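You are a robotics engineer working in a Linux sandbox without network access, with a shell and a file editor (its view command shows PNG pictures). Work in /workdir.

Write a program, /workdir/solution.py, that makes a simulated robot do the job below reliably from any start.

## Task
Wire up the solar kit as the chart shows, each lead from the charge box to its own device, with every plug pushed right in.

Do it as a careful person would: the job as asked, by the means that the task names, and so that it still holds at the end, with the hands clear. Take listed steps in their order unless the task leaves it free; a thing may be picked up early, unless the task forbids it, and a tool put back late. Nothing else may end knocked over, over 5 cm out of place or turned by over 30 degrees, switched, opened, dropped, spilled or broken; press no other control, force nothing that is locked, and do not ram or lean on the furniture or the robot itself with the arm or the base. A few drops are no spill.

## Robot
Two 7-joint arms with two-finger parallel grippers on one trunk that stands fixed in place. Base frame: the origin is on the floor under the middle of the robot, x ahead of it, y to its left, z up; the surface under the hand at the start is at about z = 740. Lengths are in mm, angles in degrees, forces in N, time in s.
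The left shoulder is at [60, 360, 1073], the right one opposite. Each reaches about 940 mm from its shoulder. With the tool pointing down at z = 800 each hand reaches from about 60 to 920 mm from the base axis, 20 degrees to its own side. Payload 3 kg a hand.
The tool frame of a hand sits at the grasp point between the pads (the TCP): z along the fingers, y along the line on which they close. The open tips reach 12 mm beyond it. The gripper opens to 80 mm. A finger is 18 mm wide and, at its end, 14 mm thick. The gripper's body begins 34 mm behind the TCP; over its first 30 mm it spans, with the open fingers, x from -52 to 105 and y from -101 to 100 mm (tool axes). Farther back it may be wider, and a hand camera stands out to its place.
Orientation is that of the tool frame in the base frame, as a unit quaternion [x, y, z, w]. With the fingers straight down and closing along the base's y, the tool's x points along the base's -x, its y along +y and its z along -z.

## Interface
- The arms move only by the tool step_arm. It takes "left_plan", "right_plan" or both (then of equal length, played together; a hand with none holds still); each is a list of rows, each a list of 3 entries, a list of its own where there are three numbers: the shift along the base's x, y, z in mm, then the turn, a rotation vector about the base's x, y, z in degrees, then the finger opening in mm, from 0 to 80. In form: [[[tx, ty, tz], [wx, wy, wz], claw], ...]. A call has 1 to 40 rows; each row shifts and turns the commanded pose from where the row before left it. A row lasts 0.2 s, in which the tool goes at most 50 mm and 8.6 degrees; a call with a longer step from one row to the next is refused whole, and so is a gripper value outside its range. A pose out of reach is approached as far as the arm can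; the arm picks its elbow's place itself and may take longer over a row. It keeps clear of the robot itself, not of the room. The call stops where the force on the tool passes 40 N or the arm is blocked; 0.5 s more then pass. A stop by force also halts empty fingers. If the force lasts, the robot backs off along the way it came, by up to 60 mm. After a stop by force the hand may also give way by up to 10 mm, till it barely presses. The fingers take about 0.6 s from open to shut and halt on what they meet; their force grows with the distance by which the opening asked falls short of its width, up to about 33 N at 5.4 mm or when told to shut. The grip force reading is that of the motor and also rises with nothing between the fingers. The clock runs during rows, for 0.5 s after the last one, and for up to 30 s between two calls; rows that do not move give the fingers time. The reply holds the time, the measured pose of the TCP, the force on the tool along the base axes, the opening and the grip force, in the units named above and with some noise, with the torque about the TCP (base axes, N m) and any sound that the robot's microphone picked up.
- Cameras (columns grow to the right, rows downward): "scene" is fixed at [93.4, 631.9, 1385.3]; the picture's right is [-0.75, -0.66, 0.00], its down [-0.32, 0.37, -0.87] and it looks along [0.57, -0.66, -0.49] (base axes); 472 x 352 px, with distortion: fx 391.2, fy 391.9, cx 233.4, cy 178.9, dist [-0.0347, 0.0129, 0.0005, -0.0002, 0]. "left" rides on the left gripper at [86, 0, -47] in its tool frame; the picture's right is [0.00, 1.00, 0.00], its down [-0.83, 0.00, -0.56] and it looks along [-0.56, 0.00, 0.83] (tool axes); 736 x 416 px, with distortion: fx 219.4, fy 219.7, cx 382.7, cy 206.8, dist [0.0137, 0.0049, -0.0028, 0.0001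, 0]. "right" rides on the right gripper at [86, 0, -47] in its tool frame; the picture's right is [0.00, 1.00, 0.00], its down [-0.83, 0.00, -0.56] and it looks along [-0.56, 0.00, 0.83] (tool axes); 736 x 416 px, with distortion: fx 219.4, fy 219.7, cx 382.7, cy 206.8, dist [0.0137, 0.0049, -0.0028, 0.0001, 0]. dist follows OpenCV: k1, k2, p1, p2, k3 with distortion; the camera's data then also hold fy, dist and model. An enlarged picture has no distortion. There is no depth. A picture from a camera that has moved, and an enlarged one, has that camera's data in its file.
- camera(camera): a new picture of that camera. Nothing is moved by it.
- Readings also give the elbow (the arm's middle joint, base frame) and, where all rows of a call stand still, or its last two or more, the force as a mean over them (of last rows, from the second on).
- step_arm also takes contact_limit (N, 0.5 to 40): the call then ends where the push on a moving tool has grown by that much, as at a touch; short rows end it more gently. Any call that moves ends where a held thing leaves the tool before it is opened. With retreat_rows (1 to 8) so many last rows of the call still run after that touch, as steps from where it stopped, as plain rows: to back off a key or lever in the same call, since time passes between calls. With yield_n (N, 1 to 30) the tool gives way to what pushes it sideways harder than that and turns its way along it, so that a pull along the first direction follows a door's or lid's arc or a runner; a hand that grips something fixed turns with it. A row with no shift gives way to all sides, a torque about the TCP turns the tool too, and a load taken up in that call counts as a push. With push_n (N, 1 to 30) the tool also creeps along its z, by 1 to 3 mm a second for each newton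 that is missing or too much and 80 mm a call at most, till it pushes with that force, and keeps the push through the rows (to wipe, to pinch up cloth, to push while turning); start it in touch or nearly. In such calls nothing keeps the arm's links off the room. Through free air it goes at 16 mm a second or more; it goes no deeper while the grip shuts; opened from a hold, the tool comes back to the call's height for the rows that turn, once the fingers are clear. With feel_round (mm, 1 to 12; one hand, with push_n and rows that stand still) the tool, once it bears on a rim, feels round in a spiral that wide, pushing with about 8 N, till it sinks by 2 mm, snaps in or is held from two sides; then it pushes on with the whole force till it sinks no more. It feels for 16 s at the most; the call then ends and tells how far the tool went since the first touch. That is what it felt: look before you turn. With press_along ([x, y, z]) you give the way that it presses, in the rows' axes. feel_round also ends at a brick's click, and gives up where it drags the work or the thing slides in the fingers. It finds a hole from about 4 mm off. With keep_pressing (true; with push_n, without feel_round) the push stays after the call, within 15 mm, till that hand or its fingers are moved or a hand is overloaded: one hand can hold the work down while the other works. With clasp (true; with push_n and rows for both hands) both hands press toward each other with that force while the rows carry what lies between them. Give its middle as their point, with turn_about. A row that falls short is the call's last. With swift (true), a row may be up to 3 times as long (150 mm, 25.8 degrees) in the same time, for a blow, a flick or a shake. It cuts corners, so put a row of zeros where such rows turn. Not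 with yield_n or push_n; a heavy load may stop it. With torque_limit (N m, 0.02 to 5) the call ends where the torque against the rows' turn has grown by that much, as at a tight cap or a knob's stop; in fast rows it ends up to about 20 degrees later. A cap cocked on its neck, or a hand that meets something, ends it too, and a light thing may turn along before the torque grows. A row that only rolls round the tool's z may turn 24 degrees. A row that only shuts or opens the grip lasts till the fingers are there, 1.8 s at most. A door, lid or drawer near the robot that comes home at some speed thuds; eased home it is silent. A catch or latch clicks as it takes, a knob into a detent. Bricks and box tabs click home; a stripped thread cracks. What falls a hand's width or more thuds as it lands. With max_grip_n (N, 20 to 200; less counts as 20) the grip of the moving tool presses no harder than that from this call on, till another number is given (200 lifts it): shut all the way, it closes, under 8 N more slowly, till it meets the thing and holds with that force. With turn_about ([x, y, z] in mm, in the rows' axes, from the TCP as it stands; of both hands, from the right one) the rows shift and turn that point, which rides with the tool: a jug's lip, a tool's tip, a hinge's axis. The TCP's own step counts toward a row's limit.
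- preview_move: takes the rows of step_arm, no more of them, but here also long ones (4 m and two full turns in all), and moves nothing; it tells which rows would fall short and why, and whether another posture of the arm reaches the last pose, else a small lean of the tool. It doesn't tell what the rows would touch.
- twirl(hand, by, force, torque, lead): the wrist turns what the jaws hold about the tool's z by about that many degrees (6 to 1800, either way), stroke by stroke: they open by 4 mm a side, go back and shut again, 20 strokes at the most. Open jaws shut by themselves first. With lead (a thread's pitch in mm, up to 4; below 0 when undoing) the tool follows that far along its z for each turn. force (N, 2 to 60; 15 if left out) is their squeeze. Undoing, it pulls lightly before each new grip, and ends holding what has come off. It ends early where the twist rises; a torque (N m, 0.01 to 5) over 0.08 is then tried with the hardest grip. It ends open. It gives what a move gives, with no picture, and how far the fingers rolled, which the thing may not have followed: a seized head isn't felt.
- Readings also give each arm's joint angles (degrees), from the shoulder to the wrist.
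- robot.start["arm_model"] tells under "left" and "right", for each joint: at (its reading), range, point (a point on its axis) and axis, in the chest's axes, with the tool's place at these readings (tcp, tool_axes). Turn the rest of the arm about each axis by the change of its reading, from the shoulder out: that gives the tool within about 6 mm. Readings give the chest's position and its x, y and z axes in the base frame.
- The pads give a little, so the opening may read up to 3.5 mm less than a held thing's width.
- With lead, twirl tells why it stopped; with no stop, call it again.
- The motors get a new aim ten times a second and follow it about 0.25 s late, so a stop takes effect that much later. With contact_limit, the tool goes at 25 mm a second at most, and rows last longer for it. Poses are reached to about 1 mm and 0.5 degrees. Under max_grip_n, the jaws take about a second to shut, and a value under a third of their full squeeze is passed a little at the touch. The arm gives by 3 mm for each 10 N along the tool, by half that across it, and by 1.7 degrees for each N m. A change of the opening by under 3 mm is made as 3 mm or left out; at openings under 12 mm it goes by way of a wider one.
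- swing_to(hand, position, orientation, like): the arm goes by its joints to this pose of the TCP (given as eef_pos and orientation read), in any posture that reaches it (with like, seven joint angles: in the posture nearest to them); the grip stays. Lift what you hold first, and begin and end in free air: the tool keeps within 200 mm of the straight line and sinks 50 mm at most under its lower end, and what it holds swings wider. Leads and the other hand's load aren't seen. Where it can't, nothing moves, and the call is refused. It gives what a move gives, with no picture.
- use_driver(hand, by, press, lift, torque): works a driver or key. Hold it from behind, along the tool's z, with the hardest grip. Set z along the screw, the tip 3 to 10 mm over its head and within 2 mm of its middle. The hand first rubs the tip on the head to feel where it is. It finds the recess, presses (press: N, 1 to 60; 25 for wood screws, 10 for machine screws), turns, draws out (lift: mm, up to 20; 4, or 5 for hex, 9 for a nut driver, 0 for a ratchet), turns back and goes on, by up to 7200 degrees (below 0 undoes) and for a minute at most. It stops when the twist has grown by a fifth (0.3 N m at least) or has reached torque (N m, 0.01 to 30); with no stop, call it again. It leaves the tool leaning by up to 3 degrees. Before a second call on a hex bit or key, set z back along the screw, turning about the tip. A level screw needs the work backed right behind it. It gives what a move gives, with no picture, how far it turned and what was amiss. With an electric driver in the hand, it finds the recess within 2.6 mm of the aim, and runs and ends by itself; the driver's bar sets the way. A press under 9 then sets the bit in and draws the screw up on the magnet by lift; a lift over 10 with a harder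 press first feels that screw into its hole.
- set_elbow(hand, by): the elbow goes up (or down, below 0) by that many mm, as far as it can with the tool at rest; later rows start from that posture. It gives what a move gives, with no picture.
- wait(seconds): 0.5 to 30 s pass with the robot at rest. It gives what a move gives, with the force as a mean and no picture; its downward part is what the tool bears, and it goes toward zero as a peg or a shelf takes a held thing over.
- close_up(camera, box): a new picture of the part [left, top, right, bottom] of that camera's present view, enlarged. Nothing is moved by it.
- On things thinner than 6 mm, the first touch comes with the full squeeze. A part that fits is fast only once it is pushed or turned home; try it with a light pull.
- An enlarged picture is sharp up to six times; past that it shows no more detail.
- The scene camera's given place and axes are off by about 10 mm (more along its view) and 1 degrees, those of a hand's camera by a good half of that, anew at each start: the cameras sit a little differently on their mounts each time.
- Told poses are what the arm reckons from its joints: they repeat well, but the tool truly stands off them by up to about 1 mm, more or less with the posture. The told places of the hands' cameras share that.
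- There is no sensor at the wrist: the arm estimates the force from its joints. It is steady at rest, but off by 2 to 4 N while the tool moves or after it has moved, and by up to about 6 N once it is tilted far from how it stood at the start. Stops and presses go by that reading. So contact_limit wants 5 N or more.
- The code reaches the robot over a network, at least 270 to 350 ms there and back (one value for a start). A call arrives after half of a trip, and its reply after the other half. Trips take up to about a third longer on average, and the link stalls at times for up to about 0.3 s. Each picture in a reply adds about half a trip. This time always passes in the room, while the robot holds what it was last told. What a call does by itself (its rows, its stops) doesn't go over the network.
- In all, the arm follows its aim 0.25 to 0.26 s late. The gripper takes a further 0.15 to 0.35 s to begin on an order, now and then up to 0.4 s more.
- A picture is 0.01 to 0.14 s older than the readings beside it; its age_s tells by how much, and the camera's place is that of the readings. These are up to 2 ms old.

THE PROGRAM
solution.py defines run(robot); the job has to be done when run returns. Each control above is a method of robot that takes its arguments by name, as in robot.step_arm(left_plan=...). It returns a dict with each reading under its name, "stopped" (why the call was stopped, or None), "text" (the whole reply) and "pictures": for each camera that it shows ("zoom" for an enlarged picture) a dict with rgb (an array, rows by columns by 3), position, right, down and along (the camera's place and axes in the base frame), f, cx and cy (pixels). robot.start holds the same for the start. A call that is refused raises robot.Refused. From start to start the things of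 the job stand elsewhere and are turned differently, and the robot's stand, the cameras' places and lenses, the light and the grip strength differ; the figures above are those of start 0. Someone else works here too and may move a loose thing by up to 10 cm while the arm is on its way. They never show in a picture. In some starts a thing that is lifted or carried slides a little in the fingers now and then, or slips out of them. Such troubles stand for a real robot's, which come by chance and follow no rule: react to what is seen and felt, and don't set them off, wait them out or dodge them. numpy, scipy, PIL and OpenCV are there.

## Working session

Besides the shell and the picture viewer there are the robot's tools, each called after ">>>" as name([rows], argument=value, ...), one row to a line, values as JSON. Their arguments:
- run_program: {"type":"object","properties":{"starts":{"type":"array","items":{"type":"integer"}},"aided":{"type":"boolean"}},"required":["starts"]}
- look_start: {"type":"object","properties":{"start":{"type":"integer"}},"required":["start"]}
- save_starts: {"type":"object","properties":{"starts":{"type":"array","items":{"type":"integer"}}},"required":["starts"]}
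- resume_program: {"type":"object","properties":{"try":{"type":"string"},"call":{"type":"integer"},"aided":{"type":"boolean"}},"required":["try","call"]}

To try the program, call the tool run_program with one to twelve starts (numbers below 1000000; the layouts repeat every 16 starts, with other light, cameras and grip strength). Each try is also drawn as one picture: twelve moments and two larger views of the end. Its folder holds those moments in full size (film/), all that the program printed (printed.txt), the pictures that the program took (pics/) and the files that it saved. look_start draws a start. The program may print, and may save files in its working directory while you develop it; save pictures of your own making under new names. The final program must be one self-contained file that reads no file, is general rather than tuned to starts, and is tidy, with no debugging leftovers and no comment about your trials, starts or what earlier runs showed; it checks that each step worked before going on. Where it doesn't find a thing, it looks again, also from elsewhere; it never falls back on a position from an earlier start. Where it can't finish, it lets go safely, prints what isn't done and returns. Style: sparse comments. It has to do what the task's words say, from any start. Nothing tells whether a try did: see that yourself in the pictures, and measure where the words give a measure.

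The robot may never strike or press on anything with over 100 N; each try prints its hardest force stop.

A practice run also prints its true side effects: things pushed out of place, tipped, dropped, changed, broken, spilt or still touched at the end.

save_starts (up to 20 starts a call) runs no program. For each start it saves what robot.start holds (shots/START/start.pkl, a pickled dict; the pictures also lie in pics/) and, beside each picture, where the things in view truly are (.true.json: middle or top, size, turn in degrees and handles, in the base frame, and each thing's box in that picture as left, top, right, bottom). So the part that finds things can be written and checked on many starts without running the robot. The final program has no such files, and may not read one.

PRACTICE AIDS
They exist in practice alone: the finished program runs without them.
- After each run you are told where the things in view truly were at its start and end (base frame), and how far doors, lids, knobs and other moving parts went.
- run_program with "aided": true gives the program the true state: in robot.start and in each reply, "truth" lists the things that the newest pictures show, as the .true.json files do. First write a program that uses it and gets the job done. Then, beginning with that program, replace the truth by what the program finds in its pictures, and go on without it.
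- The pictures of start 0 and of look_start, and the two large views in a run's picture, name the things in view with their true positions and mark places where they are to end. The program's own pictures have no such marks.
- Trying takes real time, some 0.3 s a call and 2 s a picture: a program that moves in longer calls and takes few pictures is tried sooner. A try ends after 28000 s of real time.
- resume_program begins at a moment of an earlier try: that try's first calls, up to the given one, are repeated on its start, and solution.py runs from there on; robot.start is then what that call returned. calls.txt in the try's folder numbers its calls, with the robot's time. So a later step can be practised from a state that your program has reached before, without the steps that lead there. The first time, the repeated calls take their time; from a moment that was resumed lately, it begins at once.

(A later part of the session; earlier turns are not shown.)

```bash
cd /workdir && ls && ls runs | tail -30 && wc -l src/*.py
```

```text
__pycache__
ba0.pkl
ba0.py
brief.py
build.sh
cases.pkl
final.sh
mk9.sh
mkres.py
mon.txt
mont.py
off.py
old
pics
runs
seg.sh
shots
solution.py
src
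start0
sub.py
t1.py
t10.py
t11.py
t12.py
t13.py
t14.py
t15.py
t16.py
t17.py
t18.py
t19.pkl
t19.py
t2.py
t20.py
t21.py
t22.py
t23.pkl
t23.py
t24.py
t25.py
t26.py
t3.py
t4.py
t5.py
t6.py
t7.py
t8.py
t9.py
v
018_start79
019_start79
020_start104
020_start111
020_start80
020_start81
020_start82
020_start85
020_start88
020_start91
020_start92
020_start94
020_start95
020_start98
021_start104
022_start104
023_start104
024_start104
025_start108
025_start114
025_start120
025_start127
025_start83
025_start84
025_start86
025_start87
025_start89
025_start90
025_start93
025_start97
  241 src/a_core.py
  153 src/b_kit.py
  228 src/c_sight.py
  194 src/d_plan.py
  215 src/e_hands.py
  262 src/f_job.py
   19 src/m1.py
   29 src/r1.py
   45 src/x1.py
   50 src/x2.py
   20 src/x3.py
   54 src/x4.py
    9 src/x5.py
   32 src/x6.py
   29 src/x7.py
   20 src/x8.py
   18 src/x9.py
   41 src/z_dbg.py
 1659 total
```

```bash
cd /workdir && mkdir -p old/src_025 && cp src/*.py old/src_025/ && cat build.sh final.sh && cat src/a_core.py src/b_kit.py
```

```text
#!/bin/bash
# build.sh MAIN : debug build
cd /workdir; cat src/[a-h]_*.py src/z_dbg.py $1 > solution.py; python3 -m py_compile solution.py
#!/bin/bash
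# final.sh : clean build without debugging
cd /workdir; cat src/[a-h]_*.py src/m1.py | grep -v '#DBG' > /tmp/raw.py
python3 - <<'P'
import re
s=open('/tmp/raw.py').read()
s=re.sub(r'\n+(# ---- .* ----)\n',r'\n\n\n\1\n',s)
s=re.sub(r'\n+def run\(robot\)',r'\n\n\ndef run(robot)',s)
open('/workdir/solution.py','w').write(s.rstrip()+'\n')
P
python3 -m py_compile solution.py && ! grep -n 'dbg\|_D\[\|\.other\b' solution.py; python3 -m pyflakes solution.py 2>/dev/null; wc -l solution.py
"""Wires up the solar kit: each lead from its socket on the charge box to its own device."""
from collections import Counter
from dataclasses import dataclass, replace
from itertools import product

import cv2
import numpy as np
from scipy import ndimage
from scipy.optimize import least_squares
from scipy.spatial import cKDTree
from scipy.spatial.transform import Rotation

X, Y, Z = np.eye(3)
CHART = {"red": "battery", "yellow": "panel", "white": "lamp", "green": "lantern", "blue": "fan", "black": "radio"}
FACES = {"panel": (0.26, 0.27, 0.27), "lamp": (1.05, 1.04, 1.0), "lantern": (0.3, 0.62, 0.32),
         "fan": (0.24, 0.43, 0.78), "radio": (0.54, 0.37, 0.28)}
PAINT = {"red": (200, 35, 30), "yellow": (225, 185, 30), "white": (225, 225, 220),
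         "green": (40, 135, 55), "blue": (35, 85, 185), "black": (35, 35, 38)}
BOX_SOCKETS = dict(zip(PAINT, (100, 60, 20, -20, -60, -100)))
HUES = {"red": (27, 16, 0.95), "yellow": (84, 13, 1.05), "green": (155, 30, 0.45), "blue": (-115, 35, 0.75)}
FLAT = ("blue", "black")
SOCKET_HEIGHT = 52.0
TABLE_DEPTH, TABLE_HALF_WIDTH = 500.0, 700.0
MOVES_PER_LEAD = 10


class Trouble(Exception):
    pass


def turn(axis, degrees):
    return Rotation.from_rotvec(np.multiply(axis, degrees), degrees=True).as_matrix()


def rotvec(R):
    return Rotation.from_matrix(R).as_rotvec(degrees=True)


def wrap(angle):
    return (angle + 180.0) % 360.0 - 180.0


def ramp(value, zero, one):
    return np.clip((value - zero) / (one - zero), 0, 1)


def heading(yaw):
    return turn(Z, yaw) @ X


def tool(yaw, tilt, roll=0.0):
    """Fingers down, leaning by tilt towards the heading yaw, with the camera behind them."""
    return turn(Z, yaw) @ turn(X, roll) @ turn(Y, 180.0 - tilt)


class View:
    """An undistorted picture with the place of its camera."""

    def __init__(self, picture, mount_error):
        self.rgb = np.asarray(picture["rgb"], np.uint8)
        self.f = picture["f"]
        self.middle = np.array([picture["cx"], picture["cy"]])
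        self.told_at = np.array(picture["position"], float)
        axes = np.stack([picture["right"], picture["down"], picture["along"]], 1)
        self.told_axes = Rotation.from_matrix(axes).as_matrix()
        self.correct(mount_error)

    def correct(self, mount_error):
        self.at = self.told_at + self.told_axes @ mount_error[:3]
        self.axes = self.told_axes @ turn(mount_error[3:], 1)

    def project(self, points):
        q = (np.asarray(points) - self.at) @ self.axes
        return q[..., :2] / np.maximum(q[..., 2:], 1e-3) * self.f + self.middle

    def homography(self, origin, across, down):
        lens = np.array([[self.f, 0, self.middle[0]], [0, self.f, self.middle[1]], [0, 0, 1]])
        return lens @ self.axes.T @ np.stack([across, down, origin - self.at], 1)

    def warp(self, image, origin, across, down, shape, border=cv2.BORDER_CONSTANT):
        return cv2.warpPerspective(image, self.homography(origin, across, down), shape[::-1], borderMode=border,
                                   flags=cv2.INTER_LINEAR | cv2.WARP_INVERSE_MAP)

    def plane(self, *grid):
        """The picture laid onto a plane, and where on it the picture has data."""
        seen = self.warp(np.full(self.rgb.shape[:2], 255, np.uint8), *grid) == 255
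        return self.warp(self.rgb, *grid, cv2.BORDER_REPLICATE).astype(np.float32), seen


class Arm:
    def __init__(self, robot, name, readings):
        self.robot, self.name, self.readings = robot, name, readings
        self.side = 1 if name == "left" else -1
        self.opening = float(np.clip(self.read("grip_width"), 0, 80))
        self.shoulder = np.add(robot.start["chest position"], robot.start["arm_model"][name]["point"][0])
        self.kit, self.heard = None, ""
        self.mount_error = np.zeros(6)
        self.lens = robot.start["pictures"][name]
        self.mounts = []
        self.note_mount(View(self.lens, self.mount_error))

    def read(self, what):
        return np.array(self.readings[f"{self.name}_{what}"], float)

    @property
    def at(self):
        return self.read("eef_pos")

    @property
    def axes(self):
        return Rotation.from_quat(self.read("orientation")).as_matrix()

    def note_mount(self, view):
        self.mounts.append((self.axes.T @ (view.told_at - self.at), self.axes.T @ view.told_axes))
        self.mount_at = np.mean([m[0] for m in self.mounts], 0)
        self.mount_axes = Rotation.from_matrix([m[1] for m in self.mounts]).mean().as_matrix()

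    def pose(self, at, yaw, tilt):
        """A pose of the tool, from the kit's frame to the base's."""
        return self.kit.base(at), tool(self.kit.yaw + yaw, tilt)

    def unwound(self, yaw):
        """The same heading, within the turn that the wrist can make."""
        return wrap(yaw + 50 * self.side) - 50 * self.side

    @property
    def yaw(self):
        across = self.axes[:, 1]
        return self.unwound(np.degrees(np.arctan2(-across[0], across[1])) - self.kit.yaw)

    @property
    def tilt(self):
        return np.degrees(np.arcsin(-self.axes[2, 0]))

    @property
    def place(self):
        return self.kit.local(self.at)

    def strain(self, at, yaw, tilt=28):
        """A cost that rises as a place and heading in the kit's frame near the end of the arm's reach."""
        way = self.kit.base(at) - self.shoulder
        twist = (self.unwound(yaw) - np.degrees(np.arctan2(way[..., 1], way[..., 0]))) * self.side
        to_wrist = np.linalg.norm(way[..., :2], axis=-1) - 210 * np.sin(np.radians(tilt)) * np.cos(np.radians(twist))
        return 30 * (ramp(twist, 95, 135) ** 2 + ramp(twist, -150, -200) ** 2
                     + ramp(to_wrist, 760, 815) ** 2 + ramp(to_wrist - 2 * tilt, 270, 210) ** 2)

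    def within_reach(self, at, R):
        """The pose, shifted level if the arm would be folded tight or at full stretch there."""
        way = at - R[:, 2] * 210 - self.shoulder
        level = np.linalg.norm(way[:2])
        least, most = (np.sqrt(max(radius ** 2 - way[2] ** 2, 0)) for radius in (335, 775))
        return at + way * (1, 1, 0) * (np.clip(level, least, most) / level - 1), R

    def halfway(self, start, end, yaw, tilt):
        """The pose by which the hand passes between two places in the kit's frame as it takes on this yaw and tilt."""
        return self.within_reach(*self.pose((start + end) / 2, (self.yaw + self.unwound(yaw)) / 2, (self.tilt + tilt) / 2))

    def rows(self, poses, step=40.0, spin=8.0):
        rows, p0, R0 = [], self.at, self.axes
        for p, R in poses:
            shift, twist = np.asarray(p) - p0, rotvec(R @ R0.T)
            n = int(max(np.linalg.norm(shift) / step, np.linalg.norm(twist) / spin)) + 1
            rows += [[(shift / n).tolist(), (twist / n).tolist(), self.opening]] * n
            p0, R0 = np.asarray(p), R
        return rows

    def still(self, n):
        return [[[0.0] * 3, [0.0] * 3, self.opening]] * n

    def note(self, reply):
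        self.readings.update(reply)
        self.heard += " ".join(line for line in reply["text"].splitlines() if line.startswith("heard"))
        dbg_move(self, reply)  #DBG
        return reply

    def play(self, rows, **options):
        """Runs the rows and returns why they were stopped, if they were."""
        for i in range(0, len(rows), 40):
            reply = self.note(self.robot.step_arm(**{f"{self.name}_plan": rows[i:i + 40]}, **options))
            if reply["stopped"]:
                return reply["stopped"]
        return None

    def go(self, *poses, step=40.0, spin=8.0, settle=0, **options):
        return self.play(self.rows(poses, step, spin) + self.still(settle), **options)

    def reaches(self, *poses):
        rows = self.rows(poses, step=400.0, spin=70.0)
        reply = self.robot.preview_move(**{f"{self.name}_plan": rows})
        if "fall short" in reply["text"]: dbg(reply["text"])  #DBG
        return "fall short" not in reply["text"]

    def raise_elbow(self):
        aside = np.cross(Z, self.at - self.axes[:, 2] * 210 - self.shoulder)
        if abs((self.read("elbow") - self.shoulder) @ aside) > 110 * np.linalg.norm(aside):
            self.note(self.robot.set_elbow(hand=self.name, by=250))

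    @property
    def contorted(self):
        return (abs(self.read("joint angles")[[0, 2, 4]]) > 105).any()

    def is_at(self, at, R):
        return np.linalg.norm(self.at - at) < 6 and np.linalg.norm(rotvec(R @ self.axes.T)) < 4

    def rest(self):
        """Takes the hand out of the other arm's way, with the elbow up."""
        at, R = self.shoulder + (340, 190 * self.side, -20), tool(0, 0)
        self.go(self.within_reach((self.at + at) / 2, tool(self.yaw / 2 if self.kit else 0, 0)), (at, R))
        if self.contorted or not self.is_at(at, R):
            self.note(self.robot.swing_to(hand=self.name, position=at.tolist(), orientation=[0.0, 1.0, 0.0, 0.0],
                                          like=[0.0, -20.0, 0.0, 130.0, 0.0, 70.0, 0.0]))
        if not self.is_at(at, R):
            raise Trouble(f"the {self.name} arm is stuck")
        self.raise_elbow()

    def grip(self, opening, **options):
        self.opening = float(opening)
        self.play(self.still(2), **options)
        return float(self.read("grip_width"))

    def look(self, points):
        """An enlarged picture of the part of the view that holds these points."""
        axes = self.axes @ self.mount_axes
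        q = (np.asarray(points) - self.at - self.axes @ self.mount_at) @ axes - self.mount_error[:3]
        q = q @ turn(self.mount_error[3:], 1)
        pixels = q[:, :2] / np.maximum(q[:, 2:], 1.0) * self.lens["f"] + [self.lens["cx"], self.lens["cy"]]
        full = np.array(self.lens["rgb"].shape[1::-1])
        low, high = np.clip(pixels.min(0), 0, full), np.clip(pixels.max(0), 0, full)
        size = full * np.clip(((high - low) / full).max(), 1 / 6, 0.98)
        low = np.clip((low + high - size) / 2, 0, full - size)
        box = [int(v) for v in (*low, *(low + size))]
        view = View(self.robot.close_up(camera=self.name, box=box)["pictures"]["zoom"], self.mount_error)
        if len(self.mounts) < 30:
            self.note_mount(view)
        return view


def around(centre, half):
    return np.asarray(centre) + np.array([[a, b, c] for a in (-1, 1) for b in (-1, 1) for c in (-1, 1)]) * half


# ---- the sockets ----

def plate_pattern(flat, u, v, ground, plate=185.0):
    """A socket's light plate and dark hole, drawn over the coordinates u, v (mm from its middle)."""
    def inside(distance):
        return np.clip(0.5 - distance / 0.6, 0, 1)[..., None]

    hole = np.maximum(abs(u) - 7.0, abs(v) - 3.2) if flat else np.hypot(u, v) - 3.6
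    image = ground + (plate - ground) * inside(np.maximum(abs(u) - 11, abs(v) - 8))
    return (image + (40.0 - image) * inside(hole)).astype(np.float32)


def box_pattern():
    """The front of the charge box at 1 mm a pixel: six sockets, each under the colour of its lead."""
    v, u = np.mgrid[42:-17:-1, 122:-123:-1].astype(float)
    image = np.full(u.shape + (3,), 80.0)
    for colour, y in BOX_SOCKETS.items():
        image = plate_pattern(colour in FLAT, u - y, v, image)
        image[(abs(u - y) <= 16) & (abs(v - 33) <= 5)] = PAINT[colour]
    return cv2.GaussianBlur(image, (0, 0), 1.2)


def best_match(image, pattern):
    """Score and sub-pixel place (column, row) of the pattern's corner."""
    scores = cv2.matchTemplate(image, pattern, cv2.TM_CCOEFF_NORMED)
    _, score, _, (c, r) = cv2.minMaxLoc(scores)
    if not (0 < r < scores.shape[0] - 1 and 0 < c < scores.shape[1] - 1):
        return 0.0, np.array([c, r], float)
    fine = [(a - b) / min(2 * (a - 2 * m + b), -1e-9) for a, m, b in (scores[r, c - 1:c + 2], scores[r - 1:r + 2, c])]
    return score, np.array([c, r]) + fine


def find_box(view, guess, yaw, reach):
    """The middle of the box's row of sockets, sought within reach (ahead, aside, up) of a guess."""
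    ahead, left = heading(yaw), heading(yaw + 90)
    pattern, best = box_pattern(), (0.0, None)
    shape = (pattern.shape[0] + 2 * reach[2], pattern.shape[1] + 2 * reach[1])
    for depth in np.arange(-reach[0], reach[0] + 1, 4.0):
        corner = guess + ahead * depth + left * reach[1] + Z * reach[2]
        image, seen = view.plane(corner + left * 122 + Z * 42, -left, -Z, shape)
        image[~seen] = 80
        score, (c, r) = best_match(cv2.GaussianBlur(image, (0, 0), 1.0), pattern)
        if score > best[0]:
            best = score, corner - left * c - Z * r
    return best[1] if best[0] > 0.5 else None


def find_plate(view, guess, yaw, flat, reach=5.0, pale=False):
    """The middle of a socket on the upright plane through the guess."""
    left, cell = heading(yaw + 90), 0.2
    v, u = np.mgrid[50:-51:-1, 70:-71:-1] * cell
    pattern = plate_pattern(flat, u, v, np.full(u.shape + (1,), 205.0 if pale else 70.0))[..., 0]
    n = int(reach / cell)
    corner = guess + (left + Z) * n * cell
    image, seen = view.plane(corner + left * 14 + Z * 10, -left * cell, -Z * cell, (101 + 2 * n, 141 + 2 * n))
    score, (c, r) = best_match(cv2.GaussianBlur(image.min(2), (0, 0), 1.0), cv2.GaussianBlur(pattern, (0, 0), 1.5))
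    if score < 0.75 or not seen[int(r):int(r) + 101, int(c):int(c) + 141].all():
        return None
    return corner - (left * c + Z * r) * cell


def box_sightings(view, middle, yaw):
    sightings = []
    for colour, y in BOX_SOCKETS.items():
        place = find_plate(view, middle + heading(yaw + 90) * y, yaw, colour in FLAT)
        if place is not None:
            sightings.append((y, *view.project(place)))
    return np.array(sightings)


def adjust(seen, middle, yaw):
    """The camera's mounting error and the box's place that best explain all sightings."""
    def misfit(x):
        parts = [x[:3] / 30.0, x[3:6] / 2.0, x[9:] / 30.0]
        for view, sightings in seen:
            view.correct(x[:6])
            places = x[6:9] + sightings[:, :1] * heading(x[9] + 90)
            parts.append((view.project(places) - sightings[:, 1:]).ravel() * 250.0 / view.f)
        return np.concatenate(parts)

    fit = least_squares(misfit, np.r_[np.zeros(6), middle, yaw], loss="soft_l1", f_scale=0.5)
    return fit.x[:6], fit.x[6:9], fit.x[9], np.sqrt(np.mean(misfit(fit.x)[7:] ** 2))


class Kit:
    """The kit as one arm and its camera see it. Its frame: x into the sockets, y to the left, z up from the table."""

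    def __init__(self, middle, yaw):
        self.middle, self.yaw = middle, yaw
        self.axes = turn(Z, yaw)
        self.origin = middle - Z * SOCKET_HEIGHT

    def base(self, points):
        return self.origin + np.asarray(points, float) @ self.axes.T

    def local(self, points):
        return (np.asarray(points) - self.origin) @ self.axes


def facing(arm, target, R, distance):
    """The pose that shows the target clear of the fingers."""
    ray = R @ arm.mount_axes @ turn(X, 6) @ Z
    return target - ray * distance - R @ arm.mount_at, R


def calibrate(arm, middle):
    """Looks at the charge box from several sides to learn how the camera sits on the hand."""
    seen, yaw, error = [], 0.0, np.inf
    arm.opening = 80.0
    for distance, swing, tilt, roll in ((340, 0, 20, 0), (270, -35, 30, 0), (270, 35, 30, 0), (260, 0, 30, 30),
                                        (260, 0, 30, -30), (330, 0, 5, 0), (210, 0, 40, 0), (215, 0, 28, 0)):
        arm.go(facing(arm, middle, tool(yaw + swing * arm.side, tilt, roll), distance))
        view = arm.look(around(middle + Z * 12, (10, 140, 45)))
        found = find_box(view, middle, yaw, (28, 25, 25) if seen else (60, 60, 45))
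        sightings = [] if found is None else box_sightings(view, found, yaw)
        if len(sightings) >= 3:
            seen.append((view, sightings))
            arm.mount_error, middle, yaw, error = adjust(seen, found, yaw)
    dbg('calib', arm.name, [len(s) for _, s in seen], arm.mount_error, middle, yaw, error)  #DBG
    if len(seen) < 5 or error > 1.0:
        raise Trouble(f"the {arm.name} camera could not measure the charge box")
    return Kit(middle, yaw)


def device_lead(view, kit, place):
    """The lead that the chart gives to the device round this socket, which is known by its face."""
    face = view.plane(place + kit.axes @ [0, 20, 50], -kit.axes[:, 1], -Z, (75, 41))[0] + 8
    plate = np.median(face[[44, 56], 12:29], (0, 1))
    paint = np.log(np.median(face[62:72, 12:29], (0, 1)) / plate)
    device = min(FACES, key=lambda name: np.linalg.norm(paint - np.log(FACES[name])) + 2 * np.std(paint - np.log(FACES[name])))
    lettering = np.log(face[3:13] / plate)
    if device == "panel" and np.mean(lettering[..., 1] - lettering[..., 2] > 0.45) > 0.08:
        device = "battery"
    return next(colour for colour in CHART if CHART[colour] == device)


def find_devices(arm, kit, distance):
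    """The sockets of the devices on this arm's side of the charge box, by the colour of their lead."""
    sightings = {}
    for middle in arm.side * np.array([200, 310, 420]):
        arm.go(facing(arm, kit.base([0, middle, SOCKET_HEIGHT]), tool(kit.yaw, 26), distance))
        view = arm.look(kit.base(around((0, middle, 65), (5, 90, 45))))
        for y in middle + arm.side * np.arange(-64, 65, 8):
            guess = kit.base([0, y, SOCKET_HEIGHT])
            for flat, pale in ((False, False), (True, False), (False, True)):
                place = find_plate(view, guess, kit.yaw, flat, pale=pale)
                colour = None if place is None else device_lead(view, kit, place)
                if colour and (colour in FLAT, CHART[colour] == "lamp") == (flat, pale):
                    sightings.setdefault(colour, []).append(kit.local(place))
    dbg('devices', {c: np.array(p) for c, p in sightings.items()})  #DBG
    return {colour: np.median(places, 0) for colour, places in sightings.items() if np.ptp(places, axis=0).max() < 5}
```

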